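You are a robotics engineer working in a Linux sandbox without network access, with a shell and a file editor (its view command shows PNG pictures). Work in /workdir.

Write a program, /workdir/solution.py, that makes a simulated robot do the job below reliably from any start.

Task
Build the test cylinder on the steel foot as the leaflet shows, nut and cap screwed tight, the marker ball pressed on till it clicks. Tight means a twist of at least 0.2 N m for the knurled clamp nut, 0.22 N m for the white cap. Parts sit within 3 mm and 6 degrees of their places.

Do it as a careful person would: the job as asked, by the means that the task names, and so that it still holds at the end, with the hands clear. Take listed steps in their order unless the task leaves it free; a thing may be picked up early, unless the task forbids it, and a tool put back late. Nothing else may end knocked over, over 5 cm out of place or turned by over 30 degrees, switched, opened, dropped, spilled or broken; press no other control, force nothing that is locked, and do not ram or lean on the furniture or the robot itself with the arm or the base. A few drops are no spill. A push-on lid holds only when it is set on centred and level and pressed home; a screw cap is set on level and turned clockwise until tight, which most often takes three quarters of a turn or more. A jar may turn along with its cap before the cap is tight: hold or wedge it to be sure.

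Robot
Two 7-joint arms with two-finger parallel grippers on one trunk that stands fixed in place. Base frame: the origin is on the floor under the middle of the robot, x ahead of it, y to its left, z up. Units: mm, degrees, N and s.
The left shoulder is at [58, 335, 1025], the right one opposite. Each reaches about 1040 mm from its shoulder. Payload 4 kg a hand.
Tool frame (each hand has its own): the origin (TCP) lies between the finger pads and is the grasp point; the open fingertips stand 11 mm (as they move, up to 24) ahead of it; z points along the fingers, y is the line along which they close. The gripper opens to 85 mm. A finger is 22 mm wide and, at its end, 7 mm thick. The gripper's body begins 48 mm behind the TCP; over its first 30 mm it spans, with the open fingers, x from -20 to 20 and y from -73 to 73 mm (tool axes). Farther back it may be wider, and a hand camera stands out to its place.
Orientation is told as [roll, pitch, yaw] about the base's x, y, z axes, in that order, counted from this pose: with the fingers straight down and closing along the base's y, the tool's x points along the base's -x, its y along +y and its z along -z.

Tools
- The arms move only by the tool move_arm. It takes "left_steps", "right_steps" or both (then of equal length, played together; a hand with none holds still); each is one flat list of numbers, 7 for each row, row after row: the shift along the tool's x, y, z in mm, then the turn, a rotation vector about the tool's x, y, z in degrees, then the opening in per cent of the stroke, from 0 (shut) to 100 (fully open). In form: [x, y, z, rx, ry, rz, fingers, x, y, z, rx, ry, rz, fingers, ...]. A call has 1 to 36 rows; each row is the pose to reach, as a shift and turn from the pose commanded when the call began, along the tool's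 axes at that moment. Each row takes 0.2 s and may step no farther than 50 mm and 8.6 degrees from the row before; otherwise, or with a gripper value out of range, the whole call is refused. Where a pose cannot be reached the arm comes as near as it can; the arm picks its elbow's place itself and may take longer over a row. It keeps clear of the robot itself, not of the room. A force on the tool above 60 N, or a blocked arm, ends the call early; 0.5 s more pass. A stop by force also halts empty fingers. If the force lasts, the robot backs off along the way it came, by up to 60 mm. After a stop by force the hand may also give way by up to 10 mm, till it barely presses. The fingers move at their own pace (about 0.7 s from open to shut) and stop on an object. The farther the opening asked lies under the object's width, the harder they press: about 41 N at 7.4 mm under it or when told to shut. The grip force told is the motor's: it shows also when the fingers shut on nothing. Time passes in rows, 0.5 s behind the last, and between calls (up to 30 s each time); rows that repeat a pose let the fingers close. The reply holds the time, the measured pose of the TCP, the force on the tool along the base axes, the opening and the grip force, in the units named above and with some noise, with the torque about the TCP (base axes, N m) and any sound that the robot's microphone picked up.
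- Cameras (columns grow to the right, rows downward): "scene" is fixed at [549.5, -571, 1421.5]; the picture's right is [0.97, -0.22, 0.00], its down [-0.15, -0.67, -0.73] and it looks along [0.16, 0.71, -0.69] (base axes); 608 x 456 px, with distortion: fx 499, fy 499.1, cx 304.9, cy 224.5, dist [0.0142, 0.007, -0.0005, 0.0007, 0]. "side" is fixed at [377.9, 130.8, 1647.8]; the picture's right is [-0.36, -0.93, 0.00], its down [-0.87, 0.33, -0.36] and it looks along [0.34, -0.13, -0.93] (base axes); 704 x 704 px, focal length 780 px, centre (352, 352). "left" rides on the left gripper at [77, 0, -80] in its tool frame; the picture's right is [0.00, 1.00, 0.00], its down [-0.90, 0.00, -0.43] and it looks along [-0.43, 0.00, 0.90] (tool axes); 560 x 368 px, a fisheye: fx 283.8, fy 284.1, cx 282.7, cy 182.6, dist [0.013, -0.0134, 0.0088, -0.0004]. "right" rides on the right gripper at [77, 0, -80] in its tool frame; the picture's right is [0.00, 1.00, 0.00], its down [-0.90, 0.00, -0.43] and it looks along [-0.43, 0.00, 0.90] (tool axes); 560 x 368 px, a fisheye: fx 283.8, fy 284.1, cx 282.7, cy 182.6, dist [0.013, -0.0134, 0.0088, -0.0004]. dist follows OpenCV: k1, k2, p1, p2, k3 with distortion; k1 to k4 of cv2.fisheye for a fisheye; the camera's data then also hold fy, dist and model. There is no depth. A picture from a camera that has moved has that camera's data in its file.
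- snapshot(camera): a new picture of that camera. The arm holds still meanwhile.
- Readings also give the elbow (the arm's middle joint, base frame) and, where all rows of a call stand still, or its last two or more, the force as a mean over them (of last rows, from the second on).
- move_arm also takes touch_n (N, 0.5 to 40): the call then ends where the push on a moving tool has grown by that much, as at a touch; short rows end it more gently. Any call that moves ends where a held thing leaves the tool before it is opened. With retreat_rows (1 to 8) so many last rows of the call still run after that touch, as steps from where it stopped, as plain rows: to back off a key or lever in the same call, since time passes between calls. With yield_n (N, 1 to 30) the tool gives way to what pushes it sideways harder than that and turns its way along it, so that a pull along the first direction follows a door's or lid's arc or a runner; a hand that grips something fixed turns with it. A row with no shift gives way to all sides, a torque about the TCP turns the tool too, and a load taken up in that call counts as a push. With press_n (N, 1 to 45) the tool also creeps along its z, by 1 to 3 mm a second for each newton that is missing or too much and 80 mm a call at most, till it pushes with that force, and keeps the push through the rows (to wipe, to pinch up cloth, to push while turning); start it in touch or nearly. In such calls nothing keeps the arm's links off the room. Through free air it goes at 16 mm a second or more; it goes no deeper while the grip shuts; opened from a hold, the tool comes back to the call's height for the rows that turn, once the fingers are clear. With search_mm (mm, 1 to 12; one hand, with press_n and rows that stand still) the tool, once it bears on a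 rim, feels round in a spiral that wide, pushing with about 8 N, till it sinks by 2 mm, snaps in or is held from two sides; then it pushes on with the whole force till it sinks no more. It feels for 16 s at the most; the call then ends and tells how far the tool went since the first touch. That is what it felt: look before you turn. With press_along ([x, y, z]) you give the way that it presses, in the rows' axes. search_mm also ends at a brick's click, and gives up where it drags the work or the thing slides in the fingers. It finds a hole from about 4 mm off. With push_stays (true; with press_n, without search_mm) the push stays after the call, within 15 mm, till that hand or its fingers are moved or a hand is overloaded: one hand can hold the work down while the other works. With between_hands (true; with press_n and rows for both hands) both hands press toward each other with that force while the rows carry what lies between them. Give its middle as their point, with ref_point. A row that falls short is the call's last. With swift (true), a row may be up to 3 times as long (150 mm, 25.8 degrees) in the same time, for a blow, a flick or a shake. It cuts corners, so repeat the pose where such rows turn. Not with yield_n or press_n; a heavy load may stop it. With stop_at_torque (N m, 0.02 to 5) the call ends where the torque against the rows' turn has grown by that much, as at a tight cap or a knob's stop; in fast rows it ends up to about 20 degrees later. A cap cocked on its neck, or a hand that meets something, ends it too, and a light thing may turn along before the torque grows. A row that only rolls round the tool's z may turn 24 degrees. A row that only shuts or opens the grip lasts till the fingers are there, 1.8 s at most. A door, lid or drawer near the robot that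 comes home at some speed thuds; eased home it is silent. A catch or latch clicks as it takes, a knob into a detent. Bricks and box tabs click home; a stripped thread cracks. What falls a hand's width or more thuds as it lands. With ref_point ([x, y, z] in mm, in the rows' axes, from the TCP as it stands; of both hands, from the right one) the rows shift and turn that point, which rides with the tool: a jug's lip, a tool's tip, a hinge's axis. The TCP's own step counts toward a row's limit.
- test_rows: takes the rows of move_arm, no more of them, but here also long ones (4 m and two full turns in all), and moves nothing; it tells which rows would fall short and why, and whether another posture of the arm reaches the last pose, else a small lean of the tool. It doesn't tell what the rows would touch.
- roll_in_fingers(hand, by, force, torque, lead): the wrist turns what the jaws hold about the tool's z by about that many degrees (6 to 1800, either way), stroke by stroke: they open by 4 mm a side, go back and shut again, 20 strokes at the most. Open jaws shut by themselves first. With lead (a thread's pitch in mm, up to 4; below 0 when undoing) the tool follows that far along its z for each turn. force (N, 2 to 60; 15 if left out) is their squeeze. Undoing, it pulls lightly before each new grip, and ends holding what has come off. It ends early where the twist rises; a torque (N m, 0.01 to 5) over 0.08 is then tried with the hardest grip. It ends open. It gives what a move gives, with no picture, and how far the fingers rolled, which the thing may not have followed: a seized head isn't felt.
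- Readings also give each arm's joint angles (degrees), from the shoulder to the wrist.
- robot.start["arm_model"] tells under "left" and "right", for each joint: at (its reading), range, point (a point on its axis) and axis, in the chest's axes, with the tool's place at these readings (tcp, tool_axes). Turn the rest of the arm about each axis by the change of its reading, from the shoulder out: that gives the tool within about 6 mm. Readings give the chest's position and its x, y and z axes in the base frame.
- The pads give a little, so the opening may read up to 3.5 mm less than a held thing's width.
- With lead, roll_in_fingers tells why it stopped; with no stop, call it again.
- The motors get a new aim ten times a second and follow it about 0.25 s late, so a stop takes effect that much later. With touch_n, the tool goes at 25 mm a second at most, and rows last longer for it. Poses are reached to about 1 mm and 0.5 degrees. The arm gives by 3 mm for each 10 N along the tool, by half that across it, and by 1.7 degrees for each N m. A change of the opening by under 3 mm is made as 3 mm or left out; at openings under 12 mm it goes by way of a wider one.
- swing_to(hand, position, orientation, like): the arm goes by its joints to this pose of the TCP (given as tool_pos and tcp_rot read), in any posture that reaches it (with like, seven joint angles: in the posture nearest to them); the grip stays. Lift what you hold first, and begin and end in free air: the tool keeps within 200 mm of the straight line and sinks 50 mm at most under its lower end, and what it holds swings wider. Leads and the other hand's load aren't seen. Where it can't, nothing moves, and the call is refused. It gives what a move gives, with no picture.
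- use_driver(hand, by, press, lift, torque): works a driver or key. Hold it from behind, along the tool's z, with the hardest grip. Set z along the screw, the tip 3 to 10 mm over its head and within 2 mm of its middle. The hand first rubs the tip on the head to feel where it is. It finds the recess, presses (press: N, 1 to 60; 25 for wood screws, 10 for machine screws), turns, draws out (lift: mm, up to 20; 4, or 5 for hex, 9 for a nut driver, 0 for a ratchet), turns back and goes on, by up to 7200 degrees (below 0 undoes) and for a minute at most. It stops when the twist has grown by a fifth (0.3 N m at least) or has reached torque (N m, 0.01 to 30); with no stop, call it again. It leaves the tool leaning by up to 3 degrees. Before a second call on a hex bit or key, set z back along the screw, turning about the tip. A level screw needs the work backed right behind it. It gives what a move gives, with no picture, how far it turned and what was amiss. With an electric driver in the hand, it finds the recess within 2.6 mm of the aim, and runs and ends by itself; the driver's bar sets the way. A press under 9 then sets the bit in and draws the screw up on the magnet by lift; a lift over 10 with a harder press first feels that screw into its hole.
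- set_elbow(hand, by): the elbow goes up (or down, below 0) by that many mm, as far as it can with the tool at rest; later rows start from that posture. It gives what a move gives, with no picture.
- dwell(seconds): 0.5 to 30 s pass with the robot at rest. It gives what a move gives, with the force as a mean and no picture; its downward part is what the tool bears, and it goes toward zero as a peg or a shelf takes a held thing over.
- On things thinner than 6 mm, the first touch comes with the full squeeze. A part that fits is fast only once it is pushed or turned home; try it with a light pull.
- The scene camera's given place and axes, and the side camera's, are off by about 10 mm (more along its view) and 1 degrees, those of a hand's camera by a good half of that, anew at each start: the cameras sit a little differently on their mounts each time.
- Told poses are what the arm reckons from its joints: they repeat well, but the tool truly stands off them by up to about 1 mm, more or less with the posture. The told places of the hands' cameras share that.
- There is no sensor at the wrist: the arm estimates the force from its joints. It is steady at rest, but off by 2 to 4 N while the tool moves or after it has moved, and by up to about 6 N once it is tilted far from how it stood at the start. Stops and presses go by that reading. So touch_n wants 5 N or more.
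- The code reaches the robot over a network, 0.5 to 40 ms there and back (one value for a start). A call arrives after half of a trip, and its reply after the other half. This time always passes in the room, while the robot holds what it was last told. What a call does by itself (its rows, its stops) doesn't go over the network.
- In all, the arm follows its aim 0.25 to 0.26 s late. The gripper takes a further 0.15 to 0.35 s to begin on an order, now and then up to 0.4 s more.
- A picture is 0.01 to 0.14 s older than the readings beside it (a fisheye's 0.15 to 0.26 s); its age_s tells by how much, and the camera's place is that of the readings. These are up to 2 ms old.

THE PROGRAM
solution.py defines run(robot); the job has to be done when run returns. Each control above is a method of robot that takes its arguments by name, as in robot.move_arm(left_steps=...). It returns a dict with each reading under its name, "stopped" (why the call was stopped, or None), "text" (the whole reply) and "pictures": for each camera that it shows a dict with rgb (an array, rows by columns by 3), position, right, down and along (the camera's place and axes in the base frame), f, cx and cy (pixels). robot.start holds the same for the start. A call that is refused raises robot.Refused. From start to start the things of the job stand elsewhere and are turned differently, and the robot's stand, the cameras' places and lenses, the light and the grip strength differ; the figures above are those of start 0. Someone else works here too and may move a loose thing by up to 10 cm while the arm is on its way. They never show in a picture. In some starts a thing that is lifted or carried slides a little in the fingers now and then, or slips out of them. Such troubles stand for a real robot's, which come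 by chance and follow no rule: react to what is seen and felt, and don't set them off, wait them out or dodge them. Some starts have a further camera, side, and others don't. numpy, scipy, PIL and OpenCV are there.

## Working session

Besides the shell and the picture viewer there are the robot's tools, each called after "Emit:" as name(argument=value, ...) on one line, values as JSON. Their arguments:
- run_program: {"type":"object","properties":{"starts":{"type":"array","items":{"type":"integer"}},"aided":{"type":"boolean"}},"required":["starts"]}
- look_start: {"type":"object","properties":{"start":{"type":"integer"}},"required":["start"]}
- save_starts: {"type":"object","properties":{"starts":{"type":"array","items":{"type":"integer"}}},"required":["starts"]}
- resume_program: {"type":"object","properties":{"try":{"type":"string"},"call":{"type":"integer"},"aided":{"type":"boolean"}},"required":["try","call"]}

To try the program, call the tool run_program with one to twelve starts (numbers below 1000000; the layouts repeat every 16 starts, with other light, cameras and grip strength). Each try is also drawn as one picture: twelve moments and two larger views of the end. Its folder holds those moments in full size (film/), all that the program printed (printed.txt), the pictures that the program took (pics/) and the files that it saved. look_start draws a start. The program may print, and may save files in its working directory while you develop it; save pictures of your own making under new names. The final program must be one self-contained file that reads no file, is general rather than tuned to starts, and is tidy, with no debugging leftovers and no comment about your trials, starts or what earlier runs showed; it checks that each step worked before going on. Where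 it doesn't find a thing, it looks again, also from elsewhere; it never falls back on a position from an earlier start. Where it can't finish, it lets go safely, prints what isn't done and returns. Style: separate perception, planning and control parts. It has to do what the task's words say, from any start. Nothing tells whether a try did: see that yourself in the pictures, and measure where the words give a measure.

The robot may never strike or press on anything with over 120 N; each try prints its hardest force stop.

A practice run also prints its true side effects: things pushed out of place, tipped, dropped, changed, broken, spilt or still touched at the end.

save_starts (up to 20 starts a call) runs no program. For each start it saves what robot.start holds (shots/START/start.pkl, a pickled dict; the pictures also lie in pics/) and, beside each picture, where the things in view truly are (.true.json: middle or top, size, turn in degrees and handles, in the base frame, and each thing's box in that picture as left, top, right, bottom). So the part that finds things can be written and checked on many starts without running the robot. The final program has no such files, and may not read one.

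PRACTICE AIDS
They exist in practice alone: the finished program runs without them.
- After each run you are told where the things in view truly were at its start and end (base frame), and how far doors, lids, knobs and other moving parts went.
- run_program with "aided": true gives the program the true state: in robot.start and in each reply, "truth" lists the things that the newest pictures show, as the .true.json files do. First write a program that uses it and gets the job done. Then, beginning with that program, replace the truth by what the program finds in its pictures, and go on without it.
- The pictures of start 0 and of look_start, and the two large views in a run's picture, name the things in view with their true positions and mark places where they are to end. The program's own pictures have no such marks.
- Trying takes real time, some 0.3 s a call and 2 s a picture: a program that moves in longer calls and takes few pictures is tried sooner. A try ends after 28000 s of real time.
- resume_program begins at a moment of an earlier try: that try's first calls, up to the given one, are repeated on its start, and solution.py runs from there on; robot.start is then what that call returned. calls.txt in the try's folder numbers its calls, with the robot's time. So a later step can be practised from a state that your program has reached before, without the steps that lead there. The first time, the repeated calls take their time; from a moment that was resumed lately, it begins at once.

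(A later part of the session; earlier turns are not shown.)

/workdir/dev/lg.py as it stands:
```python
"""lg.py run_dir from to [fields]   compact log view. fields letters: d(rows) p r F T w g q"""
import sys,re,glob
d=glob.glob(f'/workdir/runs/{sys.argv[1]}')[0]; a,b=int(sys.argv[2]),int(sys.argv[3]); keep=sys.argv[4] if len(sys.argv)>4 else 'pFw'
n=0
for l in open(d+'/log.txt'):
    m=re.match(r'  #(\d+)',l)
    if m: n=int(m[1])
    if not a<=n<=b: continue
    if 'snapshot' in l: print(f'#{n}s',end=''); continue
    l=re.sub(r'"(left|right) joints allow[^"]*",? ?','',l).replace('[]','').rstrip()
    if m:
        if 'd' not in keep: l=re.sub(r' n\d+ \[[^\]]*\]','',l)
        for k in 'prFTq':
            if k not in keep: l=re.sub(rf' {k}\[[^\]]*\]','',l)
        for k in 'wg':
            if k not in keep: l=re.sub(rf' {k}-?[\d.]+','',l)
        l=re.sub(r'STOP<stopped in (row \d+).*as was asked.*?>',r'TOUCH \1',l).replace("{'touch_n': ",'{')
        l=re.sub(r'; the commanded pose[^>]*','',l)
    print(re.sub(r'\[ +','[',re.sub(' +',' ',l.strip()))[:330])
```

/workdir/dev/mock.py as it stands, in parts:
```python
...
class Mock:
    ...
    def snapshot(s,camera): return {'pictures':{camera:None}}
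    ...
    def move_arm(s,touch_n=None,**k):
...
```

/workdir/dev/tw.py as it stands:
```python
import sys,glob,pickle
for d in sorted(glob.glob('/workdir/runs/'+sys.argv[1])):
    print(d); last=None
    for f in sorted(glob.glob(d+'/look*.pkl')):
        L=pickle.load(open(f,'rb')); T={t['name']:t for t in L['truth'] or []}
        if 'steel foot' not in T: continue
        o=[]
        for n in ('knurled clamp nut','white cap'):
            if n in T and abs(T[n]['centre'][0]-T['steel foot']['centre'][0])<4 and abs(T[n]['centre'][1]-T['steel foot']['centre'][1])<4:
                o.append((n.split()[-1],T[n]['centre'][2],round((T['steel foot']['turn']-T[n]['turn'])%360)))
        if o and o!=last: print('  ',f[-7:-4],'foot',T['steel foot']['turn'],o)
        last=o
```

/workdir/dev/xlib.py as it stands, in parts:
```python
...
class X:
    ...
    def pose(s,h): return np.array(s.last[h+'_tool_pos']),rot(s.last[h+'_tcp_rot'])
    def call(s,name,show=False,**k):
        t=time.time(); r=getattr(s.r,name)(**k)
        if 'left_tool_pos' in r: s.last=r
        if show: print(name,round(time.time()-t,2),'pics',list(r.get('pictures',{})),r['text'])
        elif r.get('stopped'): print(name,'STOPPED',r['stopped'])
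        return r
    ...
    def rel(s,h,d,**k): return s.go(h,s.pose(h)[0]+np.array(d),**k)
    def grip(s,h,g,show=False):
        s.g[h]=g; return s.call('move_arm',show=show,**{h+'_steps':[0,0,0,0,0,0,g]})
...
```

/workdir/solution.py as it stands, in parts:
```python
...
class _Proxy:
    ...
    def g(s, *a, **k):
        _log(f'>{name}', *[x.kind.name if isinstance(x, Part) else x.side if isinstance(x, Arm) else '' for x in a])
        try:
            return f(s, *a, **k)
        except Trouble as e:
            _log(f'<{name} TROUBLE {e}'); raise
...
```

```bash
cd /workdir; sed -i "s/\['turn'\]/['yaw']/g" dev/tw.py; python3 dev/tw.py '010_start[013]'; echo; python3 dev/lg.py 010_start0 188 212 Tw | cut -c1-120;  grep -n -A1 '>tighten white' runs/010_start0/log.txt | cut -c1-50;  python3 dev/lg.py 010_start0 250 292 Twg | cut -c1-120
```

```text
/workdir/runs/010_start0
   140 foot 130.0 [('nut', 909.0, 261)]
   146 foot 130.0 [('nut', 880.0, 260)]
   202 foot 131.0 [('nut', 872.0, 312)]
   233 foot 131.0 [('nut', 872.0, 312), ('cap', 918.0, 50)]
   239 foot 131.0 [('nut', 872.0, 312), ('cap', 905.0, 50)]
   249 foot 131.0 [('nut', 872.0, 312), ('cap', 905.0, 51)]
   296 foot 115.0 [('nut', 872.0, 311), ('cap', 902.0, 169)]
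/workdir/runs/010_start1
   140 foot -102.0 [('nut', 908.0, 28)]
   146 foot -101.0 [('nut', 880.0, 29)]
   156 foot -102.0 [('nut', 880.0, 28)]
   219 foot -110.0 [('nut', 872.0, 55)]
   226 foot -110.0 [('nut', 872.0, 56)]
   289 foot -112.0 [('nut', 872.0, 67)]
/workdir/runs/010_start3
   149 foot -153.0 [('nut', 907.0, 52)]
   155 foot -153.0 [('nut', 880.0, 52)]
   211 foot -153.0 [('nut', 872.0, 87)]
   256 foot -153.0 [('nut', 872.0, 87), ('cap', 917.0, 168)]
   262 foot -153.0 [('nut', 872.0, 87), ('cap', 905.0, 168)]
   312 foot -166.0 [('nut', 872.0, 87), ('cap', 902.0, 283)]
   342 foot -167.0 [('nut', 872.0, 87), ('cap', 902.0, 292)]

#188 t=307.9 | l T[-0.25,-0.09,0.46] w26.0 | r n0 T[-0.11,0.43,-0.35] w52.0
#189 t=309.0 | l T[-0.07,0.07,0.22] w35.2 | r n0 T[0.05,0.31,-0.12] w52.0
#190 t=310.6 | l T[-0.16,0.13,0.15] w35.2 | r n0 T[-0.02,0.35,-0.18] w52.0
#191 t=311.8 | l T[0.07,-0.35,0.0] w26.0 | r n0 T[-0.1,0.38,-0.04] w52.0
#192 t=313.2 | l T[0.08,-0.21,0.5] w26.0 | r n0 T[-0.18,0.56,-0.41] w52.0
#193 t=314.3 | l T[0.07,-0.19,0.25] w35.2 | r n0 T[-0.18,0.58,-0.14] w52.0
#194 t=316.7 | l T[-0.05,0.01,0.19] w35.2 | r n0 T[-0.16,0.53,-0.14] w52.0
>let_go
#195 t=317.8 | l T[-0.08,-0.12,0.35] w44.4
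#196 t=318.8 | l T[-0.04,-0.14,0.27] w44.4
>park left
#197 t=322.0 | l T[-0.09,-0.03,0.22] w44.4
#198 t=323.1 | r T[-0.23,0.42,-0.12] w66.4
#199 t=324.2 | r T[-0.17,0.3,-0.12] w66.4
#200 t=326.0 | r T[-0.2,0.39,-0.04] w66.4
>side_view
#201 t=327.5 | r T[-0.28,0.3,-0.09] w66.4
#202sobserve 0.0s steel:[648.5 146.3 816.1] err[-0.5 -1.7 -0.9]
find_on_foot 0.0s over seat -0.8 [648.9 146.2 871.3] err[-0.1 -1.8 -0.7]
>mount wooden sleeve
>pick wooden sleeve
>approach wooden sleeve
>park right
#203 t=332.0 | r T[-0.18,0.31,-0.14] w66.4
#204 t=336.1 | l T[-0.48,0.04,-0.09] w70.4
#205sobserve 0.0s wooden:[884.5 79.7 807.6] err[-0.5 -0.3 -0.4]
#206 t=337.7 | l T[-0.26,-0.01,0.23] w70.4
#207sobserve 0.0s wooden:[884.2 80.2 807.6] err[-0.8 0.2 -0.4]
#208 t=339.9 {8.0} | l T[-0.41,-0.04,0.27] w70.4
#209 t=341.8 | l T[-0.42,0.0,0.27] w52.0
#210 t=342.7 | l T[-0.45,-0.35,0.13] w52.0
>line_up wooden sleeve
#211 t=348.4 | l T[-0.23,0.12,0.07] w52.0
#212shold_in d[0.2 0. 0.2] a0.0 [492.2 195.6 979.7] err[-0.8 0.6 -0.3]
observe 0.0s steel:[648.2 149.2 816.1] err[-0.8 1.2 -0.9] white:[679.7 273.7 754.6] err[-1.3 0.7 -0.4] MOVED
390:>tighten white cap
391->park left
#250 t=404.5 | l T[-0.32,-0.11,0.19] w62.0 g0.1 | r n0 T[-0.07,0.25,-0.1] w52.0 g40.7
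#251 t=406.0 {8.0} | l T[-0.19,-0.05,0.31] w62.0 g0.0 | r n0 T[-0.06,0.25,-0.07] w52.0 g40.7
>screw white cap
#252 t=409.1 | l T[-0.35,0.14,0.17] w62.0 g0.1 | r n0 T[-0.04,0.25,-0.14] w52.0 g40.2
#253 t=410.2 | l T[-0.49,-0.03,0.16] w52.0 g17.2 | r n0 T[-0.05,0.23,-0.06] w52.0 g40.9
#254 t=415.7 | l T[0.05,0.23,0.17] w52.0 g17.8 | r n0 T[-0.1,0.26,-0.12] w52.0 g40.6
#255 t=416.8 | l T[-0.06,0.22,0.21] w60.8 g0.0 | r n0 T[-0.08,0.25,-0.12] w52.0 g41.0
#256 t=422.4 | l T[-0.34,-0.16,0.3] w60.8 g0.0 | r n0 T[-0.09,0.28,-0.09] w52.0 g40.5
#257 t=423.3 | l T[-0.28,-0.26,0.34] w52.0 g17.9 | r n0 T[-0.06,0.33,-0.12] w52.0 g40.9
#258 t=428.8 | l T[0.13,-0.03,0.34] w52.0 g18.3 | r n0 T[-0.25,0.3,-0.2] w52.0 g40.6
#259 t=429.9 | l T[-0.15,0.11,0.2] w60.8 g0.1 | r n0 T[-0.27,0.36,-0.19] w52.0 g40.5
#260 t=435.4 | l T[-0.44,0.15,0.12] w60.8 g0.1 | r n0 T[-0.25,0.36,-0.17] w52.0 g40.7
#261 t=436.4 | l T[-0.22,0.06,0.12] w52.0 g18.0 | r n0 T[-0.24,0.32,-0.16] w52.0 g40.6
#262 t=441.9 | l T[-0.13,-0.19,0.37] w52.0 g17.9 | r n0 T[-0.27,0.46,-0.15] w52.0 g40.8
#263 t=443.0 | l T[-0.14,-0.24,0.24] w60.8 g0.0 | r n0 T[-0.24,0.44,-0.14] w52.0 g39.9
#264 t=448.6 | l T[-0.25,0.03,0.2] w60.8 g0.1 | r n0 T[-0.23,0.44,-0.19] w52.0 g40.7
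#265 t=449.9 | l T[-0.34,-0.05,0.07] w52.0 g18.3 | r n0 T[-0.24,0.46,-0.14] w52.0 g41.2
#266 t=455.4 | l T[-0.19,-0.04,0.19] w52.0 g17.7 | r n0 T[-0.24,0.48,0.09] w52.0 g40.3
#267 t=456.5 | l T[-0.11,-0.18,0.08] w61.6 g0.0 | r n0 T[-0.12,0.48,0.1] w52.0 g40.6
#268 t=462.2 | l T[-0.16,-0.11,0.28] w61.6 g0.2 | r n0 T[-0.12,0.48,0.09] w52.0 g41.0
#269 t=463.9 | l T[-0.01,-0.09,0.11] w51.6 g18.0 | r n0 T[-0.04,0.55,0.12] w52.0 g40.1
#270 t=469.4 | l T[-0.1,0.01,0.53] w51.6 g17.8 | r n0 T[-0.1,0.42,-0.24] w52.0 g40.7
#271 t=470.7 | l T[-0.01,-0.06,0.2] w61.6 g0.0 | r n0 T[-0.08,0.45,-0.12] w52.0 g40.5
#272 t=476.9 | l T[-0.25,0.32,0.22] w61.6 g0.1 | r n0 T[-0.07,0.44,-0.11] w52.0 g40.5
#273 t=478.3 | l T[-0.12,0.26,0.24] w51.2 g17.3 | r n0 T[-0.06,0.28,-0.24] w52.0 g40.3
#274 t=484.3 | l T[-0.14,0.06,0.58] w51.6 g20.1 | r n0 T[-0.15,0.22,-0.46] w52.0 g40.7
#275 t=485.4 | l T[-0.34,-0.07,0.05] w61.6 g0.1 | r n0 T[0.01,0.23,-0.1] w52.0 g40.3
#276 t=487.2 | l T[0.0,-0.02,0.23] w61.6 g0.1 | r n0 T[0.03,0.22,-0.14] w52.0 g40.8
#277 t=488.5 | l T[-0.22,-0.11,0.16] w51.6 g18.2 | r n0 T[-0.13,0.23,0.06] w52.0 g40.9
#278 t=490.9 | l T[-0.13,-0.25,0.24] w51.6 g17.4 | r n0 T[-0.39,0.04,-0.22] w52.0 g40.2
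#279 t=492.0 | l T[-0.23,-0.02,0.27] w61.6 g0.2 | r n0 T[-0.2,0.47,0.01] w52.0 g40.7
#280 t=497.6 | l T[-0.3,-0.06,0.25] w61.6 g0.0 | r n0 T[-0.16,0.43,0.02] w52.0 g40.9
#281 t=498.7 | l T[-0.31,0.06,0.22] w52.0 g17.7 | r n0 T[-0.16,0.38,-0.02] w52.0 g41.0
#282 t=504.2 | l T[-0.35,0.28,0.8] w52.0 g16.9 | r n0 T[-0.09,0.14,-0.6] w51.6 g39.2
#283 t=505.4 | l T[-0.11,0.16,0.21] w60.8 g0.1 | r n0 T[0.15,0.31,-0.22] w51.6 g39.5
#284 t=507.1 | l T[-0.17,-0.01,0.24] w60.8 g0.0 | r n0 T[0.18,0.32,-0.22] w51.6 g39.6
#285 t=508.4 | l T[-0.34,-0.08,0.04] w52.0 g18.1 | r n0 T[0.28,0.41,-0.13] w51.6 g40.3
#286 t=511.1 | l T[-0.2,-0.01,0.46] w51.6 g17.7 | r n0 T[-0.26,0.12,-0.35] w51.6 g37.6
#287 t=512.3 | l T[-0.12,-0.06,0.19] w61.6 g0.0 | r n0 T[-0.17,0.54,-0.07] w51.6 g38.1
#288 t=515.3 | l T[-0.37,0.25,0.1] w61.6 g0.0 | r n0 T[-0.16,0.54,-0.09] w51.6 g38.2
>let_go
#289 t=516.4 | l T[-0.28,0.39,0.13] w70.8 g0.0
#290 t=517.1 | l T[-0.44,-0.02,0.23] w70.8 g0.0
>park left
#291 t=520.7 | l T[-0.29,-0.01,0.08] w70.8 g0.1
#292 t=521.9 | r T[-0.01,0.34,-0.21] w66.0 g0.1
```

```bash
cd /workdir; python3 dev/lg.py 010_start1 183 190 prq | cut -c1-200; cat dev/xlib.py > solution.py; cat >> solution.py <<'EOF'
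def run(robot):
    x=X(robot); x.g={'left':41,'right':0}
    def rep(tag,snap=True):
        r=x.call('move_arm',left_steps=[0,0,0,0,0,0,x.g['left']]*3)
        s=''
        if snap:
            T={t['name']:t for t in robot.snapshot(camera='left')['truth']}
            T.update({t['name']:t for t in robot.snapshot(camera='scene')['truth']})
            f,n=T['steel foot'],T['knurled clamp nut']; s=f"foot {f['yaw']:.0f} rel {(f['yaw']-n['yaw'])%360:.0f}"
        open('log.txt','a').write(f"{tag} {s} | L z{r['left_tool_pos'][2]} yaw {r['left_tcp_rot'][2]} F{r['left_force']} Tz {r['left_torque'][2]} w{r['left_width']} g{r['left_gripper_force']} | R p{r['right_tool_pos']} r{r['right_tcp_rot']} F{r['right_force']} T{r['right_torque']} w{r['right_width']}\n".replace(', ',','))
    def roll(a,step=24):
        n=int(np.ceil(abs(a)/step)); x.call('move_arm',left_steps=[v for i in range(1,n+1) for v in (0,0,0,0,0,a*i/n,x.g['left'])])
    rep('start')
    x.grip('left',0); rep('grip')
    for i in range(12):
        roll(20); rep('+20')
    x.grip('left',41); rep('open')
    roll(-200); rep('back',False)
    for name,step,dz in (('slow',2,0),('fast',24,0),('deep',24,-3.5),('deep slow',2,0),('high',24,7)):
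        if dz: x.rel('left',[0,0,dz],hold=1)
        x.grip('left',0); roll(-90,12); rep('loosen'); x.grip('left',41); x.grip('left',0); roll(30); x.grip('left',41); x.grip('left',0); rep('regrip')
        roll(70,step); rep(name); x.grip('left',41); rep('open',False); roll(-40); x.grip('left',0); rep('grip',False); roll(30,step); rep(name+' again'); x.grip('left',41); rep('open',False)
    x.rel('left',[0,0,-3.5],hold=1)
    x.grip('left',0); roll(-90,12); x.grip('left',41); rep('loosen')
    r=x.call('roll_in_fingers',hand='left',by=200,force=40,torque=0.3,lead=1.25); print(r['text'][:600]); rep('rif')
EOF
```

```text
#183 t=295.0 | l p[650.0,67.8,894.8] r[0.2,-0.1,-59.1] q[42 59 52 51 -42 85 -125] | r n0 p[639.5,60.2,762.1] r[-0.2,62.1,-145.9] q[37 63 5 108 2 -53 -6]
#184 t=296.1 | l p[650.2,68.3,894.7] r[0.2,0.0,-59.2] q[41 59 51 51 -42 85 -125] | r n0 p[639.5,60.2,762.2] r[-0.2,62.0,-145.9] q[37 63 5 108 2 -53 -6]
#185 t=301.2 | l p[650.2,68.0,893.5] r[0.2,-0.1,10.7] q[6 64 -59 48 50 87 123] | r n0 p[639.4,60.2,762.2] r[-0.2,62.0,-145.9] q[37 63 5 108 2 -53 -6]
#186 t=302.3 | l p[650.3,68.0,893.7] r[0.2,-0.1,10.7] q[7 64 -59 48 50 87 123] | r n0 p[639.4,60.2,762.2] r[-0.2,62.1,-145.9] q[37 63 5 108 2 -53 -6]
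#187 t=307.4 | l p[650.0,68.8,893.7] r[0.1,0.1,-58.9] q[42 59 52 51 -43 85 -125] | r n0 p[639.5,60.2,762.2] r[-0.2,62.0,-145.9] q[37 63 5 108 2 -53 -6]
#188 t=308.5 | l p[650.2,68.8,893.6] r[0.1,0.1,-59.4] q[42 59 52 51 -42 85 -125] | r n0 p[639.4,60.2,762.2] r[-0.2,62.0,-145.8] q[37 63 5 108 2 -53 -6]
#189 t=313.6 | l p[650.7,68.0,894.0] r[0.1,-0.2,11.0] q[7 64 -58 48 50 87 123] | r n0 p[639.5,60.1,762.2] r[0.0,62.0,-145.9] q[37 63 5 108 2 -53 -6]
#190 t=314.5 | l p[650.6,68.3,894.0] r[0.1,-0.1,10.6] q[7 64 -58 48 50 87 124] | r n0 p[639.5,60.0,762.2] r[0.0,62.0,-145.7] q[37 63 5 108 2 -53 -6]
```

Emit:
resume_program(try="010_start1", call=187, aided=true)

```text
start 1: the program ran to its end; ended at 501 s after 214 calls; force stops 0; side effects: tc foot is still touched; picture: runs/011_start1/film.png
truly, at the start (base frame, mm): steel foot middle [650.0, 67.0, 817.0], turned -101.0 degrees; brass weight middle [605.0, 181.0, 747.0], turned 46.0 degrees; white spacer middle [658.0, -33.0, 750.0], turned -115.0 degrees; red damper middle [703.0, -164.0, 747.0], turned 65.0 degrees; blue logger middle [857.0, 26.0, 750.0], turned 1.0 degrees; black spacer middle [732.0, 295.0, 747.0], turned -46.0 degrees; brass weight middle [618.0, -91.0, 747.0], turned -87.0 degrees; wooden sleeve middle [749.0, -411.0, 808.0], turned -25.0 degrees; knurled clamp nut middle [764.0, 174.0, 747.0], turned -112.0 degrees; white cap middle [601.0, 382.0, 755.0], turned 73.0 degrees; marker ball middle [648.0, 247.0, 752.0], turned 121.0 degrees
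truly, at the end (base frame, mm): steel foot middle [650.0, 68.0, 817.0], turned -106.0 degrees; brass weight middle [651.0, 68.0, 857.0], turned 18.0 degrees; white spacer middle [650.0, 68.0, 791.0], turned -115.0 degrees; red damper middle [651.0, 68.0, 808.0], turned 75.0 degrees; blue logger middle [651.0, 68.0, 825.0], turned 0.0 degrees; black spacer middle [651.0, 68.0, 842.0], turned -73.0 degrees; brass weight middle [651.0, 68.0, 773.0], turned -81.0 degrees; wooden sleeve middle [749.0, -411.0, 808.0], turned -25.0 degrees; knurled clamp nut middle [650.0, 68.0, 872.0], turned -152.0 degrees; white cap middle [601.0, 382.0, 755.0], turned 73.0 degrees; marker ball middle [648.0, 247.0, 752.0], turned 121.0 degrees; leaflet middle [1056.0, 30.0, 873.0], turned -96.0 degrees
time_s: 500.1
left_tool_pos: [650.3, 67.9, 893.2]
left_tcp_rot: [-0.3, -0.2, 150.5]
left_force: [-0.1, -1.1, 0.3]
left_mean force: [-0.21, -1.13, 0.42]
left_torque: [0.11, -0.07, 0.02]
left_width: 38.8
left_gripper_force: 0.1
left_joint angles: [23.9, 54.0, -0.1, 48.9, 0.5, 77.3, 5.4]
left_elbow: [373.1, 196.9, 1271.9]
right_tool_pos: [639.3, 60.0, 762.1]
right_tcp_rot: [0.6, 62.0, -145.0]
right_force: [-2.8, -0.7, 0.3]
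right_mean force: [-2.96, -0.8, 0.44]
right_torque: [-0.26, -0.26, 0.13]
right_width: 51.5
right_gripper_force: 26.1
right_joint angles: [37.9, 62.8, 6.2, 108.1, 2.3, -52.7, -6
```

```bash
cd /workdir; cat runs/011_start1/log.txt | cut -c1-190; tail -5 runs/011_start1/printed.txt; tail -3 runs/011_start1/calls.txt | cut -c1-600
```

```text
start foot -102 rel 257 | L z893.6 yaw -59.1 F[-0.2,0.1,0.6] Tz 0.04 w34.7 g0.1 | R p[639.6,60.0,762.1] r[-0.2,62.0,-145.9] F[-2.5,-0.5,0.8] T[-0.22,-0.08,0.29] w52.1
grip foot -102 rel 257 | L z893.8 yaw -59.1 F[-0.5,0.5,1.0] Tz 0.05 w25.7 g27.0 | R p[639.6,60.0,762.1] r[-0.2,62.0,-145.9] F[-2.5,-0.6,0.7] T[-0.22,-0.04,0.23] w52.1
+20 foot -102 rel 277 | L z893.7 yaw -79.2 F[-0.4,-1.0,0.7] Tz 0.15 w25.7 g27.0 | R p[639.5,60.0,762.1] r[-0.2,62.1,-145.8] F[-2.5,-0.2,1.2] T[-0.26,-0.17,0.27] w52.1
+20 foot -102 rel 297 | L z893.6 yaw -99.1 F[1.2,-0.2,-0.1] Tz -0.03 w25.7 g26.8 | R p[639.5,60.0,762.1] r[-0.2,62.0,-145.9] F[-2.7,-0.7,1.1] T[-0.22,-0.1,0.35] w52.1
+20 foot -102 rel 317 | L z893.5 yaw -119.3 F[-1.2,0.5,-0.4] Tz 0.13 w25.7 g27.0 | R p[639.5,60.0,762.1] r[-0.2,62.1,-145.9] F[-2.4,-0.5,0.8] T[-0.26,-0.11,0.27] w52.1
+20 foot -102 rel 337 | L z893.4 yaw -138.9 F[0.6,0.3,0.6] Tz -0.01 w25.7 g27.1 | R p[639.6,60.0,762.0] r[-0.2,62.1,-145.8] F[-2.5,-0.7,0.8] T[-0.22,-0.09,0.38] w52.1
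+20 foot -102 rel 357 | L z893.4 yaw -159.2 F[0.0,-0.9,0.1] Tz -0.02 w25.7 g26.9 | R p[639.6,60.0,762.1] r[-0.2,62.0,-145.9] F[-2.4,-0.7,0.8] T[-0.24,-0.08,0.26] w52.1
+20 foot -103 rel 16 | L z893.3 yaw -179.2 F[-0.5,0.6,-1.4] Tz -0.09 w25.7 g27.3 | R p[639.6,60.0,762.1] r[-0.2,62.0,-145.9] F[-2.4,-0.9,0.8] T[-0.24,-0.06,0.33] w52.1
+20 foot -103 rel 35 | L z893.3 yaw 161.1 F[0.3,-0.1,-0.5] Tz 0.06 w25.7 g26.9 | R p[639.6,60.0,762.1] r[-0.2,62.0,-146.0] F[-2.4,-0.8,1.0] T[-0.22,-0.07,0.19] w52.1
+20 foot -103 rel 43 | L z893.4 yaw 140.9 F[0.7,0.1,-1.0] Tz 0.13 w26.0 g26.7 | R p[639.6,59.9,762.1] r[-0.2,62.0,-146.0] F[-2.2,-0.7,0.7] T[-0.24,-0.14,0.18] w52.1
+20 foot -103 rel 45 | L z893.5 yaw 121.1 F[0.1,0.5,-0.6] Tz 0.17 w26.0 g26.7 | R p[639.7,59.9,762.1] r[-0.2,62.0,-146.1] F[-2.1,-0.5,0.5] T[-0.22,-0.08,0.07] w52.1
+20 foot -103 rel 45 | L z893.6 yaw 101.0 F[-0.1,0.9,-0.2] Tz 0.07 w26.0 g26.6 | R p[639.7,59.9,762.1] r[-0.1,62.0,-146.1] F[-2.1,-0.2,0.5] T[-0.27,-0.16,0.05] w52.1
+20 foot -103 rel 46 | L z893.8 yaw 81.0 F[0.3,0.7,0.8] Tz 0.12 w25.7 g27.3 | R p[639.7,59.8,762.1] r[-0.3,62.1,-146.2] F[-2.4,-0.4,0.7] T[-0.22,-0.17,0.05] w52.1
+20 foot -103 rel 46 | L z894.0 yaw 61.0 F[-0.5,0.4,-0.1] Tz 0.01 w25.7 g27.2 | R p[639.6,59.9,762.1] r[-0.1,62.0,-146.0] F[-2.2,-0.3,0.4] T[-0.19,-0.13,0.16] w52.1
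open foot -103 rel 46 | L z894.0 yaw 61.0 F[-0.9,0.9,0.0] Tz -0.09 w34.4 g0.1 | R p[639.6,59.9,762.1] r[-0.1,62.0,-145.8] F[-2.3,-0.6,0.5] T[-0.24,-0.16,0.14] w52.1
back  | L z893.6 yaw -99.3 F[-0.2,-0.1,-0.7] Tz 0.2 w34.4 g0.0 | R p[639.6,59.9,762.1] r[-0.1,62.0,-145.8] F[-2.2,-0.5,0.4] T[-0.23,-0.18,0.15] w52.1
loosen foot -103 rel 327 | L z894.2 yaw -9.2 F[1.6,-0.1,2.0] Tz 0.0 w25.7 g26.5 | R p[639.3,60.2,762.1] r[0.1,62.0,-145.5] F[-2.2,-0.5,0.5] T[-0.13,-0.08,0.16] w52.1
regrip foot -103 rel 357 | L z893.1 yaw -39.3 F[0.8,1.0,0.7] Tz 0.0 w25.7 g26.8 | R p[639.3,60.2,762.1] r[0.1,62.1,-145.5] F[-2.4,-0.7,0.6] T[-0.13,-0.05,0.23] w52.1
slow foot -103 rel 43 | L z893.0 yaw -109.2 F[-0.1,0.0,1.1] Tz 0.13 w25.7 g26.9 | R p[639.3,60.1,762.1] r[0.1,62.0,-145.5] F[-2.3,-0.5,0.6] T[-0.11,-0.07,0.2] w52.1
open  | L z893.0 yaw -109.2 F[-0.1,-0.4,1.4] Tz 0.1 w34.7 g0.1 | R p[639.3,60.1,762.1] r[0.2,62.0,-145.4] F[-2.4,-0.6,0.5] T[-0.14,-0.09,0.17] w52.1
grip  | L z893.2 yaw -69.1 F[-0.5,0.1,-0.5] Tz 0.03 w25.7 g27.0 | R p[639.3,60.1,762.1] r[0.2,62.0,-145.4] F[-2.5,-0.9,0.8] T[-0.1,-0.13,0.27] w52.1
slow again foot -103 rel 46 | L z893.0 yaw -99.1 F[0.7,-0.4,0.7] Tz 0.06 w26.0 g26.6 | R p[639.3,60.1,762.1] r[0.2,62.0,-145.6] F[-2.6,-0.4,0.6] T[-0.18,-0.09,-0.01] w52.1
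open  | L z893.1 yaw -99.1 F[0.5,-0.5,0.8] Tz -0.07 w34.7 g0.1 | R p[639.3,60.1,762.1] r[0.2,62.0,-145.4] F[-2.3,-0.7,0.6] T[-0.15,-0.08,0.18] w52.1
loosen foot -103 rel 327 | L z893.4 yaw -9.3 F[-1.2,0.2,-0.2] Tz 0.02 w25.7 g26.6 | R p[639.3,60.2,762.1] r[0.2,62.0,-145.3] F[-2.3,-0.7,0.5] T[-0.13,-0.1,0.21] w52.1
regrip foot -103 rel 357 | L z893.4 yaw -39.5 F[-0.5,-1.6,0.3] Tz 0.0 w25.7 g26.6 | R p[639.3,60.2,762.1] r[0.2,62.0,-145.3] F[-2.5,-0.5,0.6] T[-0.2,-0.11,0.2] w52.1
fast foot -103 rel 45 | L z893.3 yaw -109.2 F[1.6,2.8,-0.1] Tz 0.04 w25.7 g26.8 | R p[639.1,60.0,762.2] r[0.1,62.1,-145.5] F[-3.1,-1.2,0.7] T[-0.1,-0.11,0.22] w52.1
open  | L z893.3 yaw -109.2 F[-0.6,-0.1,-0.6] Tz 0.06 w34.7 g0.1 | R p[639.2,60.1,762.1] r[0.3,62.0,-145.3] F[-2.9,-0.4,1.0] T[-0.26,-0.11,0.14] w52.1
grip  | L z894.2 yaw -69.1 F[0.0,0.9,0.5] Tz 0.1 w25.7 g26.8 | R p[639.2,60.1,762.1] r[0.3,62.0,-145.3] F[-3.0,-0.5,1.0] T[-0.23,-0.12,0.21] w52.1
fast again foot -104 rel 45 | L z893.5 yaw -99.2 F[0.0,-1.2,-0.1] Tz 0.06 w26.0 g26.7 | R p[639.2,60.1,762.1] r[0.3,62.0,-145.5] F[-3.3,-0.2,0.9] T[-0.29,-0.14,-0.05] w52.1
open  | L z893.5 yaw -99.2 F[0.2,-0.9,-0.3] Tz -0.05 w34.7 g0.0 | R p[639.2,60.1,762.1] r[0.3,62.0,-145.3] F[-3.0,-0.6,0.9] T[-0.24,-0.15,0.07] w52.1
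loosen foot -103 rel 345 | L z890.7 yaw -9.4 F[0.0,1.9,-0.5] Tz 0.09 w25.1 g26.6 | R p[639.3,60.2,762.1] r[0.3,62.1,-145.3] F[-2.8,0.0,0.9] T[-0.21,-0.12,0.11] w52.1
regrip foot -103 rel 14 | L z890.1 yaw -39.1 F[-1.2,-0.2,-0.3] Tz -0.05 w25.1 g26.2 | R p[639.3,60.2,762.1] r[0.4,62.0,-145.2] F[-2.8,-0.3,0.9] T[-0.25,-0.15,0.21] w52.1
deep foot -104 rel 44 | L z889.7 yaw -109.0 F[1.4,1.4,0.2] Tz 0.01 w25.7 g27.0 | R p[639.2,60.1,762.1] r[0.3,62.0,-145.3] F[-3.4,-0.6,0.8] T[-0.27,-0.19,0.11] w52.1
open  | L z889.5 yaw -109.0 F[-0.9,1.2,-0.2] Tz 0.04 w34.4 g0.2 | R p[639.2,60.1,762.1] r[0.5,62.0,-145.1] F[-3.1,-0.1,0.6] T[-0.3,-0.18,0.07] w52.1
grip  | L z890.0 yaw -69.3 F[0.4,1.3,1.2] Tz -0.03 w25.1 g26.7 | R p[639.2,60.1,762.1] r[0.5,62.0,-145.1] F[-3.0,-0.2,0.7] T[-0.29,-0.17,0.13] w52.1
deep again foot -104 rel 45 | L z889.7 yaw -98.9 F[1.4,0.6,-1.1] Tz 0.11 w25.7 g26.9 | R p[639.2,60.1,762.1] r[0.5,62.0,-145.3] F[-3.7,0.1,1.1] T[-0.34,-0.18,0.06] w52.1
open  | L z889.7 yaw -99.4 F[1.3,-0.1,-1.1] Tz 0.07 w34.4 g0.0 | R p[639.2,60.0,762.1] r[0.5,62.0,-145.2] F[-3.3,-0.1,1.1] T[-0.36,-0.15,0.05] w52.1
loosen foot -104 rel 344 | L z890.0 yaw -9.4 F[0.0,0.1,-0.2] Tz 0.06 w25.1 g26.9 | R p[639.3,60.2,762.1] r[0.4,62.0,-145.2] F[-3.1,0.5,1.0] T[-0.36,-0.18,0.04] w52.1
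regrip foot -104 rel 13 | L z890.1 yaw -39.3 F[0.1,-0.5,-0.7] Tz 0.0 w25.1 g26.9 | R p[639.3,60.2,762.1] r[0.6,62.0,-145.0] F[-3.1,0.3,1.1] T[-0.37,-0.13,0.09] w52.1
deep slow foot -104 rel 43 | L z889.6 yaw -108.9 F[0.3,-0.2,0.5] Tz 0.09 w25.7 g26.5 | R p[639.3,60.1,762.1] r[0.6,62.0,-145.1] F[-3.1,0.0,1.2] T[-0.37,-0.21,0.02] w51.5
open  | L z889.6 yaw -109.4 F[-0.3,0.1,0.3] Tz 0.08 w34.4 g0.2 | R p[639.3,60.1,762.1] r[0.6,62.0,-145.0] F[-3.1,-0.3,1.2] T[-0.38,-0.15,0.09] w51.5
grip  | L z890.1 yaw -69.1 F[-0.6,1.6,1.1] Tz -0.15 w25.7 g27.1 | R p[639.3,60.1,762.1] r[0.6,62.0,-145.0] F[-2.9,-0.3,1.1] T[-0.41,-0.16,0.18] w51.5
deep slow again foot -104 rel 45 | L z889.9 yaw -98.9 F[-0.4,0.7,-0.2] Tz -0.05 w25.7 g26.3 | R p[639.4,60.2,762.1] r[0.6,62.0,-145.2] F[-3.0,0.1,0.9] T[-0.36,-0.25,-0.04] w51.5
open  | L z889.8 yaw -99.2 F[-0.5,0.3,-0.4] Tz -0.19 w34.4 g0.2 | R p[639.3,60.1,762.1] r[0.6,62.0,-145.0] F[-2.9,-0.3,0.9] T[-0.39,-0.15,0.11] w51.5
loosen foot -104 rel 326 | L z897.5 yaw -9.4 F[1.9,0.2,0.8] Tz 0.05 w25.7 g27.3 | R p[639.1,60.1,762.1] r[0.6,62.0,-145.0] F[-3.3,-0.5,0.9] T[-0.34,-0.18,0.11] w51.5
regrip foot -104 rel 356 | L z897.2 yaw -39.5 F[-0.3,0.2,-0.1] Tz 0.08 w25.7 g27.1 | R p[639.2,60.2,762.1] r[0.6,62.0,-145.0] F[-3.3,-0.1,0.8] T[-0.38,-0.18,0.2] w51.5
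high foot -105 rel 46 | L z897.1 yaw -109.3 F[1.6,1.4,-0.4] Tz 0.03 w26.0 g26.7 | R p[639.2,59.8,762.3] r[0.1,62.1,-145.5] F[-3.3,-2.0,1.4] T[-0.16,-0.1,0.17] w51.5
open  | L z896.9 yaw -109.3 F[0.1,-1.8,-1.1] Tz 0.15 w34.7 g0.1 | R p[639.2,60.0,762.1] r[0.7,62.0,-145.0] F[-2.9,-0.9,0.2] T[-0.31,-0.23,0.13] w51.5
grip  | L z897.2 yaw -69.4 F[-0.3,-0.5,0.4] Tz 0.08 w25.7 g26.6 | R p[639.2,60.1,762.1] r[0.7,62.0,-145.0] F[-2.8,-0.6,0.2] T[-0.21,-0.28,0.13] w51.5
high again foot -105 rel 47 | L z897.2 yaw -98.9 F[0.9,0.2,0.3] Tz 0.14 w25.7 g26.8 | R p[639.3,59.9,762.1] r[0.5,62.0,-145.3] F[-2.6,-1.1,0.0] T[-0.29,-0.27,0.02] w51.5
open  | L z897.2 yaw -99.4 F[0.7,0.1,0.1] Tz 0.01 w34.7 g0.1 | R p[639.3,59.9,762.1] r[0.7,62.0,-145.0] F[-2.6,-1.6,0.0] T[-0.27,-0.3,0.18] w51.5
loosen foot -105 rel 342 | L z894.1 yaw -9.3 F[-0.2,-1.1,0.3] Tz 0.05 w34.7 g0.0 | R p[639.2,60.3,762.1] r[0.7,62.0,-144.9] F[-3.0,-0.5,-0.2] T[-0.25,-0.27,0.23] w51.5
rif foot -106 rel 46 | L z893.2 yaw 150.5 F[-0.4,-1.1,0.6] Tz 0.01 w34.7 g0.0 | R p[639.3,60.0,762.1] r[0.6,62.0,-145.0] F[-3.0,-1.2,0.3] T[-0.24,-0.23,0.14] w51.5
right_mean force: [-2.96, -0.8, 0.44]
right_torque: [-0.26, -0.26, 0.13]
right_width: 51.5
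right_gripper_force: 26.1
right_joint angles: [37.9, 62.8, 6.2, 108.1, 2.3, -52.7, -6
399 501.2 s move_arm
400 501.2 s snapshot
401 501.2 s snapshot
```

```bash
cd /workdir; cat dev/xlib.py > solution.py; cat >> solution.py <<'EOF'
def run(robot):
    x=X(robot); x.g={'left':41,'right':0}
    def rep(tag,snap=True,still=True):
        r=x.call('move_arm',left_steps=[0,0,0,0,0,0,x.g['left']]*2) if still else x.last
        s=''
        if snap:
            T={t['name']:t for t in robot.snapshot(camera='scene')['truth']}
            f,n=T['steel foot'],T['knurled clamp nut']; s=f"foot {f['yaw']:.0f} rel {(f['yaw']-n['yaw'])%360:.0f}"
        open('log.txt','a').write(f"{tag} {s} | L z{r['left_tool_pos'][2]} F{r['left_force']} Tz {r['left_torque'][2]} w{r['left_width']} | R y{r['right_tcp_rot'][2]} Tz{r['right_torque'][2]} w{r['right_width']}\n".replace(', ',','))
    def roll(a,step=24,**k):
        n=int(np.ceil(abs(a)/step)); return x.call('move_arm',left_steps=[v for i in range(1,n+1) for v in (0,0,0,0,0,a*i/n,x.g['left'])],**k)
    # deeper hold on the foot
    x.grip('right',75); x.rel('right',[7*np.cos(np.radians(34)),7*np.sin(np.radians(34)),0.5],hold=1); x.grip('right',0)
    rep('start')
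    for i in range(4):
        x.grip('left',0); roll(280); rep('long'); x.grip('left',41); rep('open',False); roll(-280)
    x.grip('left',0); rep('grip',False)
    for i in range(4):
        x.call('move_arm',left_steps=[0,0,-2.5,0,0,0,0]); rep('pull',False)
    x.grip('left',41); x.rel('left',[0,0,893.5-x.pose('left')[0][2]],hold=1); roll(140)
    x.grip('left',0); roll(-90); rep('loosen'); x.grip('left',41)
    x.rel('left',[0,0,15],hold=1); x.grip('left',14); roll(-40)
    x.rel('left',[0,0,-12],v=2,touch_n=8); rep('touch')
    for F in (25,35,45,45):
        x.call('move_arm',left_steps=[0,0,0,0,0,0,14]*4,press_n=F); rep('press',False,False)
        roll(100,12,press_n=F); rep(f'top {F}',True,False)
        x.rel('left',[0,0,12]); rep('up',False); roll(-100); x.rel('left',[0,0,-14],v=2,touch_n=8)
    x.rel('left',[0,0,5]); x.grip('left',41); x.rel('left',[0,0,893.5-x.pose('left')[0][2]],hold=1)
    r=x.call('roll_in_fingers',hand='left',by=200,force=40,torque=0.2,lead=1.25); print(r['stopped'],[l for l in r['text'].split('\n') if not l.startswith(('left_','right_','truth','chest'))]); rep('rif')
EOF
```

```text
(no output)
```

Emit:
resume_program(try="010_start1", call=187, aided=true)

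```text
start 1: the program ran to its end; ended at 441 s after 91 calls; force stops 0; side effects: tc foot is still touched; tc nut is still touched; picture: runs/012_start1/film.png
truly, at the start (base frame, mm): steel foot middle [650.0, 67.0, 817.0], turned -101.0 degrees; brass weight middle [605.0, 181.0, 747.0], turned 46.0 degrees; white spacer middle [658.0, -33.0, 750.0], turned -115.0 degrees; red damper middle [703.0, -164.0, 747.0], turned 65.0 degrees; blue logger middle [857.0, 26.0, 750.0], turned 1.0 degrees; black spacer middle [732.0, 295.0, 747.0], turned -46.0 degrees; brass weight middle [618.0, -91.0, 747.0], turned -87.0 degrees; wooden sleeve middle [749.0, -411.0, 808.0], turned -25.0 degrees; knurled clamp nut middle [764.0, 174.0, 747.0], turned -112.0 degrees; white cap middle [601.0, 382.0, 755.0], turned 73.0 degrees; marker ball middle [648.0, 247.0, 752.0], turned 121.0 degrees
truly, at the end (base frame, mm): steel foot middle [646.0, 73.0, 818.0], turned -108.0 degrees; brass weight middle [643.0, 74.0, 859.0], turned 24.0 degrees; white spacer middle [647.0, 72.0, 793.0], turned -115.0 degrees; red damper middle [647.0, 73.0, 810.0], turned 76.0 degrees; blue logger middle [645.0, 73.0, 827.0], turned 2.0 degrees; black spacer middle [644.0, 74.0, 844.0], turned -70.0 degrees; brass weight middle [649.0, 71.0, 775.0], turned -83.0 degrees; wooden sleeve middle [749.0, -411.0, 808.0], turned -25.0 degrees; knurled clamp nut middle [642.0, 75.0, 874.0], turned -158.0 degrees; white cap middle [601.0, 382.0, 755.0], turned 73.0 degrees; marker ball middle [648.0, 247.0, 752.0], turned 121.0 degrees; leaflet middle [1056.0, 30.0, 873.0], turned -96.0 degrees
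move_arm STOPPED stopped in row 5 (left hand): the force on the tool changed by as much as was asked; the commanded pose now lies on the row's line, as far along as the tool got
move_arm STOPPED stopped in row 2 (left hand): the held thing left the tool; the commanded pose is now the measured one
move_arm STOPPED stopped in row 6 (left hand): the force on the tool changed by as much as was asked; the commanded pose now lies on the row's line, as far along as the tool got
move_arm STOPPED stopped in row 3 (left hand): the held thing left the tool; the commanded pose is now the measured one
move_arm STOPPED stopped in row 4 (left hand): the force on the tool changed by as much as was asked; the commanded pose now lies on the row's line, as far along as the tool got
move_arm STOPPED stopped in row 5 (left hand): the force on the tool changed by as much as was asked; the commanded pose now lies on the row's line, as far along as the tool got
roll_in_fingers STOPPED the jaws are shut, and hold nothing
the jaws are shut, and hold nothing ['time_s: 439.8', 'fingers rolled: 0.0', 'strokes: 0', 'stopped: the jaws are shut, and hold nothing']
```

```bash
cd /workdir; cat runs/012_start1/log.txt | cut -c1-190
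```

```text
start foot -102 rel 257 | L z893.7 F[0.1,0.1,0.2] Tz 0.02 w34.7 | R y-145.8 Tz0.19 w51.5
long foot -102 rel 46 | L z894.3 F[0.2,-1.9,-0.5] Tz 0.18 w25.7 | R y-145.9 Tz-0.01 w51.5
open  | L z894.3 F[-0.1,-1.6,-0.8] Tz 0.09 w34.7 | R y-145.8 Tz0.1 w51.5
long foot -102 rel 48 | L z894.1 F[0.9,-0.2,-0.4] Tz 0.16 w25.7 | R y-145.8 Tz0.05 w51.5
open  | L z894.1 F[0.6,0.3,-0.5] Tz 0.08 w34.7 | R y-145.8 Tz0.2 w51.5
long foot -103 rel 49 | L z894.1 F[0.0,-0.6,1.4] Tz -0.04 w25.7 | R y-145.8 Tz0.29 w51.5
open  | L z894.2 F[-0.5,-0.6,0.8] Tz -0.07 w34.7 | R y-145.8 Tz0.29 w51.5
long foot -103 rel 51 | L z894.1 F[0.4,-0.1,0.1] Tz 0.02 w26.0 | R y-145.9 Tz0.13 w51.5
open  | L z894.1 F[0.6,0.0,-0.2] Tz -0.08 w34.7 | R y-145.8 Tz0.25 w51.5
grip  | L z894.3 F[2.0,0.9,0.1] Tz 0.14 w26.0 | R y-145.8 Tz0.24 w51.5
pull  | L z894.4 F[0.4,0.0,-5.2] Tz 0.15 w26.0 | R y-145.8 Tz0.27 w51.5
pull  | L z894.9 F[0.5,0.0,-10.0] Tz 0.14 w26.0 | R y-145.8 Tz0.26 w51.5
pull  | L z896.6 F[0.4,0.5,-12.7] Tz 0.16 w26.0 | R y-145.8 Tz0.16 w51.5
pull  | L z897.9 F[1.1,0.5,-14.2] Tz 0.12 w26.0 | R y-145.8 Tz0.17 w51.5
loosen foot -102 rel 51 | L z898.7 F[-0.9,1.8,-0.1] Tz 0.0 w26.0 | R y-145.6 Tz0.11 w51.5
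touch foot -103 rel 50 | L z904.1 F[-1.1,1.0,4.5] Tz 0.16 w12.1 | R y-145.7 Tz0.03 w51.5
press  | L z904.1 F[-5.0,2.9,24.1] Tz 0.13 w12.1 | R y-145.9 Tz0.04 w51.5
top 25 foot -103 rel 51 | L z904.7 F[-7.8,0.2,27.0] Tz 0.22 w12.4 | R y-146.8 Tz-0.17 w51.5
up  | L z904.8 F[-3.5,-1.3,11.3] Tz 0.08 w12.1 | R y-146.2 Tz-0.05 w51.5
press  | L z904.1 F[-5.2,4.6,29.9] Tz 0.0 w12.4 | R y-145.8 Tz0.09 w51.5
top 35 foot -104 rel 52 | L z905.1 F[-9.4,3.7,35.5] Tz 0.07 w9.6 | R y-147.1 Tz0.01 w52.1
up  | L z904.2 F[-0.4,0.0,-1.6] Tz -0.08 w11.5 | R y-145.3 Tz0.08 w51.5
press  | L z904.0 F[-6.8,3.2,32.6] Tz 0.0 w12.7 | R y-145.7 Tz0.12 w51.5
top 45 foot -105 rel 52 | L z904.2 F[-12.0,2.8,44.4] Tz 0.18 w17.7 | R y-148.4 Tz-0.1 w52.1
up  | L z905.4 F[-7.5,2.9,29.6] Tz 0.06 w10.8 | R y-147.6 Tz-0.03 w52.1
press  | L z905.1 F[-7.8,1.2,30.5] Tz 0.02 w13.6 | R y-144.8 Tz0.15 w52.1
top 45 foot -106 rel 50 | L z871.4 F[-1.4,1.5,17.4] Tz 0.14 w35.3 | R y-145.3 Tz0.02 w52.7
up  | L z872.2 F[-2.1,0.7,2.1] Tz 0.01 w35.3 | R y-144.7 Tz-0.07 w52.7
rif foot -108 rel 50 | L z898.7 F[3.0,-3.1,-1.4] Tz 0.06 w36.0 | R y-142.4 Tz0.07 w51.5
```

```bash
cd /workdir; cat dev/xlib.py > solution.py; cat >> solution.py <<'EOF'
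def run(robot):
    x=X(robot); x.g={'left':41,'right':0}
    def rep(tag,snap=True):
        r=x.last
        s=''
        if snap:
            T={t['name']:t for t in robot.snapshot(camera='scene')['truth']}
            f,n=T['steel foot'],T['knurled clamp nut']; s=f"foot {f['yaw']:.0f} rel {(f['yaw']-n['yaw'])%360:.0f}"
        open('log.txt','a').write(f"{tag} {s} t{r['time_s']} | L yaw{r['left_tcp_rot'][2]} Tz {r['left_torque'][2]} w{r['left_width']} q7 {r['left_joint angles'][6]} | R Tz{r['right_torque'][2]} {str(r['stopped'])[:70]}\n".replace(', ',','))
    def roll(a,step=24,**k):
        n=int(np.ceil(abs(a)/step)); x.last=robot.move_arm(left_steps=[v for i in range(1,n+1) for v in (0,0,0,0,0,a*i/n,x.g['left'])],**k)
    def rif(by,tq):
        x.last=r=robot.roll_in_fingers(hand='left',by=by,force=40,torque=tq,lead=1.25); open('log.txt','a').write(str([l for l in r['text'].split('\n') if not l.startswith(('left_','right_','truth','chest'))])+'\n'); rep(f'rif {tq}')
    x.grip('right',75); x.rel('right',[7*np.cos(np.radians(34)),7*np.sin(np.radians(34)),0.5],hold=1); x.grip('right',0)
    roll(90); rep('start')
    rif(300,0.2); rif(100,0.15); rif(100,0.2); rif(100,0.3)
    x.grip('left',41); roll(-x.last['left_joint angles'][6]-40)
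    for tq in (0.1,0.15,0.2,0.25,0.3,0.2,0.15):
        x.grip('left',0); rep('grip',False); y=x.last['left_tcp_rot'][2]; roll(80,4,stop_at_torque=tq); rep(f'sat {tq}'); x.grip('left',41); roll(-((y-x.last['left_tcp_rot'][2])%360))
    roll(-60)
    for i in range(3):
        x.grip('left',0)
        try: roll(200,25,swift=True)
        except robot.Refused as e: print(e)
        rep('swift'); x.grip('left',41); roll(-200)
    for i in range(2):
        x.grip('left',0); roll(200,6); rep('slow'); x.grip('left',41); roll(-200)
    for i in range(2):
        x.grip('left',0)
        x.last=robot.move_arm(left_steps=[v for k in range(1,25) for v in (0,1.5*(-1)**k,0,0,0,8*k,0)]); rep('shake y'); x.grip('left',41); roll(-192)
    for i in range(2):
        x.grip('left',0); roll(-25); 
        x.last=robot.move_arm(left_steps=[v for k in range(1,25) for v in (0,0,0,0,0,8*k,0 if k%8 not in(4,5) else 38)]); rep('pulse'); x.grip('left',41); roll(-192+25)
EOF
```

```text
(no output)
```

Emit:
resume_program(try="010_start1", call=187, aided=true)

```text
start 1: the program ran to its end; ended at 509 s after 98 calls; force stops 0; side effects: tc foot is still touched; picture: runs/013_start1/film.png
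truly, at the start (base frame, mm): steel foot middle [650.0, 67.0, 817.0], turned -101.0 degrees; brass weight middle [605.0, 181.0, 747.0], turned 46.0 degrees; white spacer middle [658.0, -33.0, 750.0], turned -115.0 degrees; red damper middle [703.0, -164.0, 747.0], turned 65.0 degrees; blue logger middle [857.0, 26.0, 750.0], turned 1.0 degrees; black spacer middle [732.0, 295.0, 747.0], turned -46.0 degrees; brass weight middle [618.0, -91.0, 747.0], turned -87.0 degrees; wooden sleeve middle [749.0, -411.0, 808.0], turned -25.0 degrees; knurled clamp nut middle [764.0, 174.0, 747.0], turned -112.0 degrees; white cap middle [601.0, 382.0, 755.0], turned 73.0 degrees; marker ball middle [648.0, 247.0, 752.0], turned 121.0 degrees
truly, at the end (base frame, mm): steel foot middle [651.0, 68.0, 817.0], turned -105.0 degrees; brass weight middle [651.0, 68.0, 857.0], turned 21.0 degrees; white spacer middle [651.0, 68.0, 791.0], turned -114.0 degrees; red damper middle [651.0, 68.0, 808.0], turned 76.0 degrees; blue logger middle [651.0, 68.0, 825.0], turned 2.0 degrees; black spacer middle [651.0, 68.0, 842.0], turned -71.0 degrees; brass weight middle [651.0, 68.0, 773.0], turned -81.0 degrees; wooden sleeve middle [749.0, -411.0, 808.0], turned -25.0 degrees; knurled clamp nut middle [651.0, 68.0, 872.0], turned -164.0 degrees; white cap middle [601.0, 382.0, 755.0], turned 73.0 degrees; marker ball middle [648.0, 247.0, 752.0], turned 121.0 degrees; leaflet middle [1056.0, 30.0, 873.0], turned -96.0 degrees
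```

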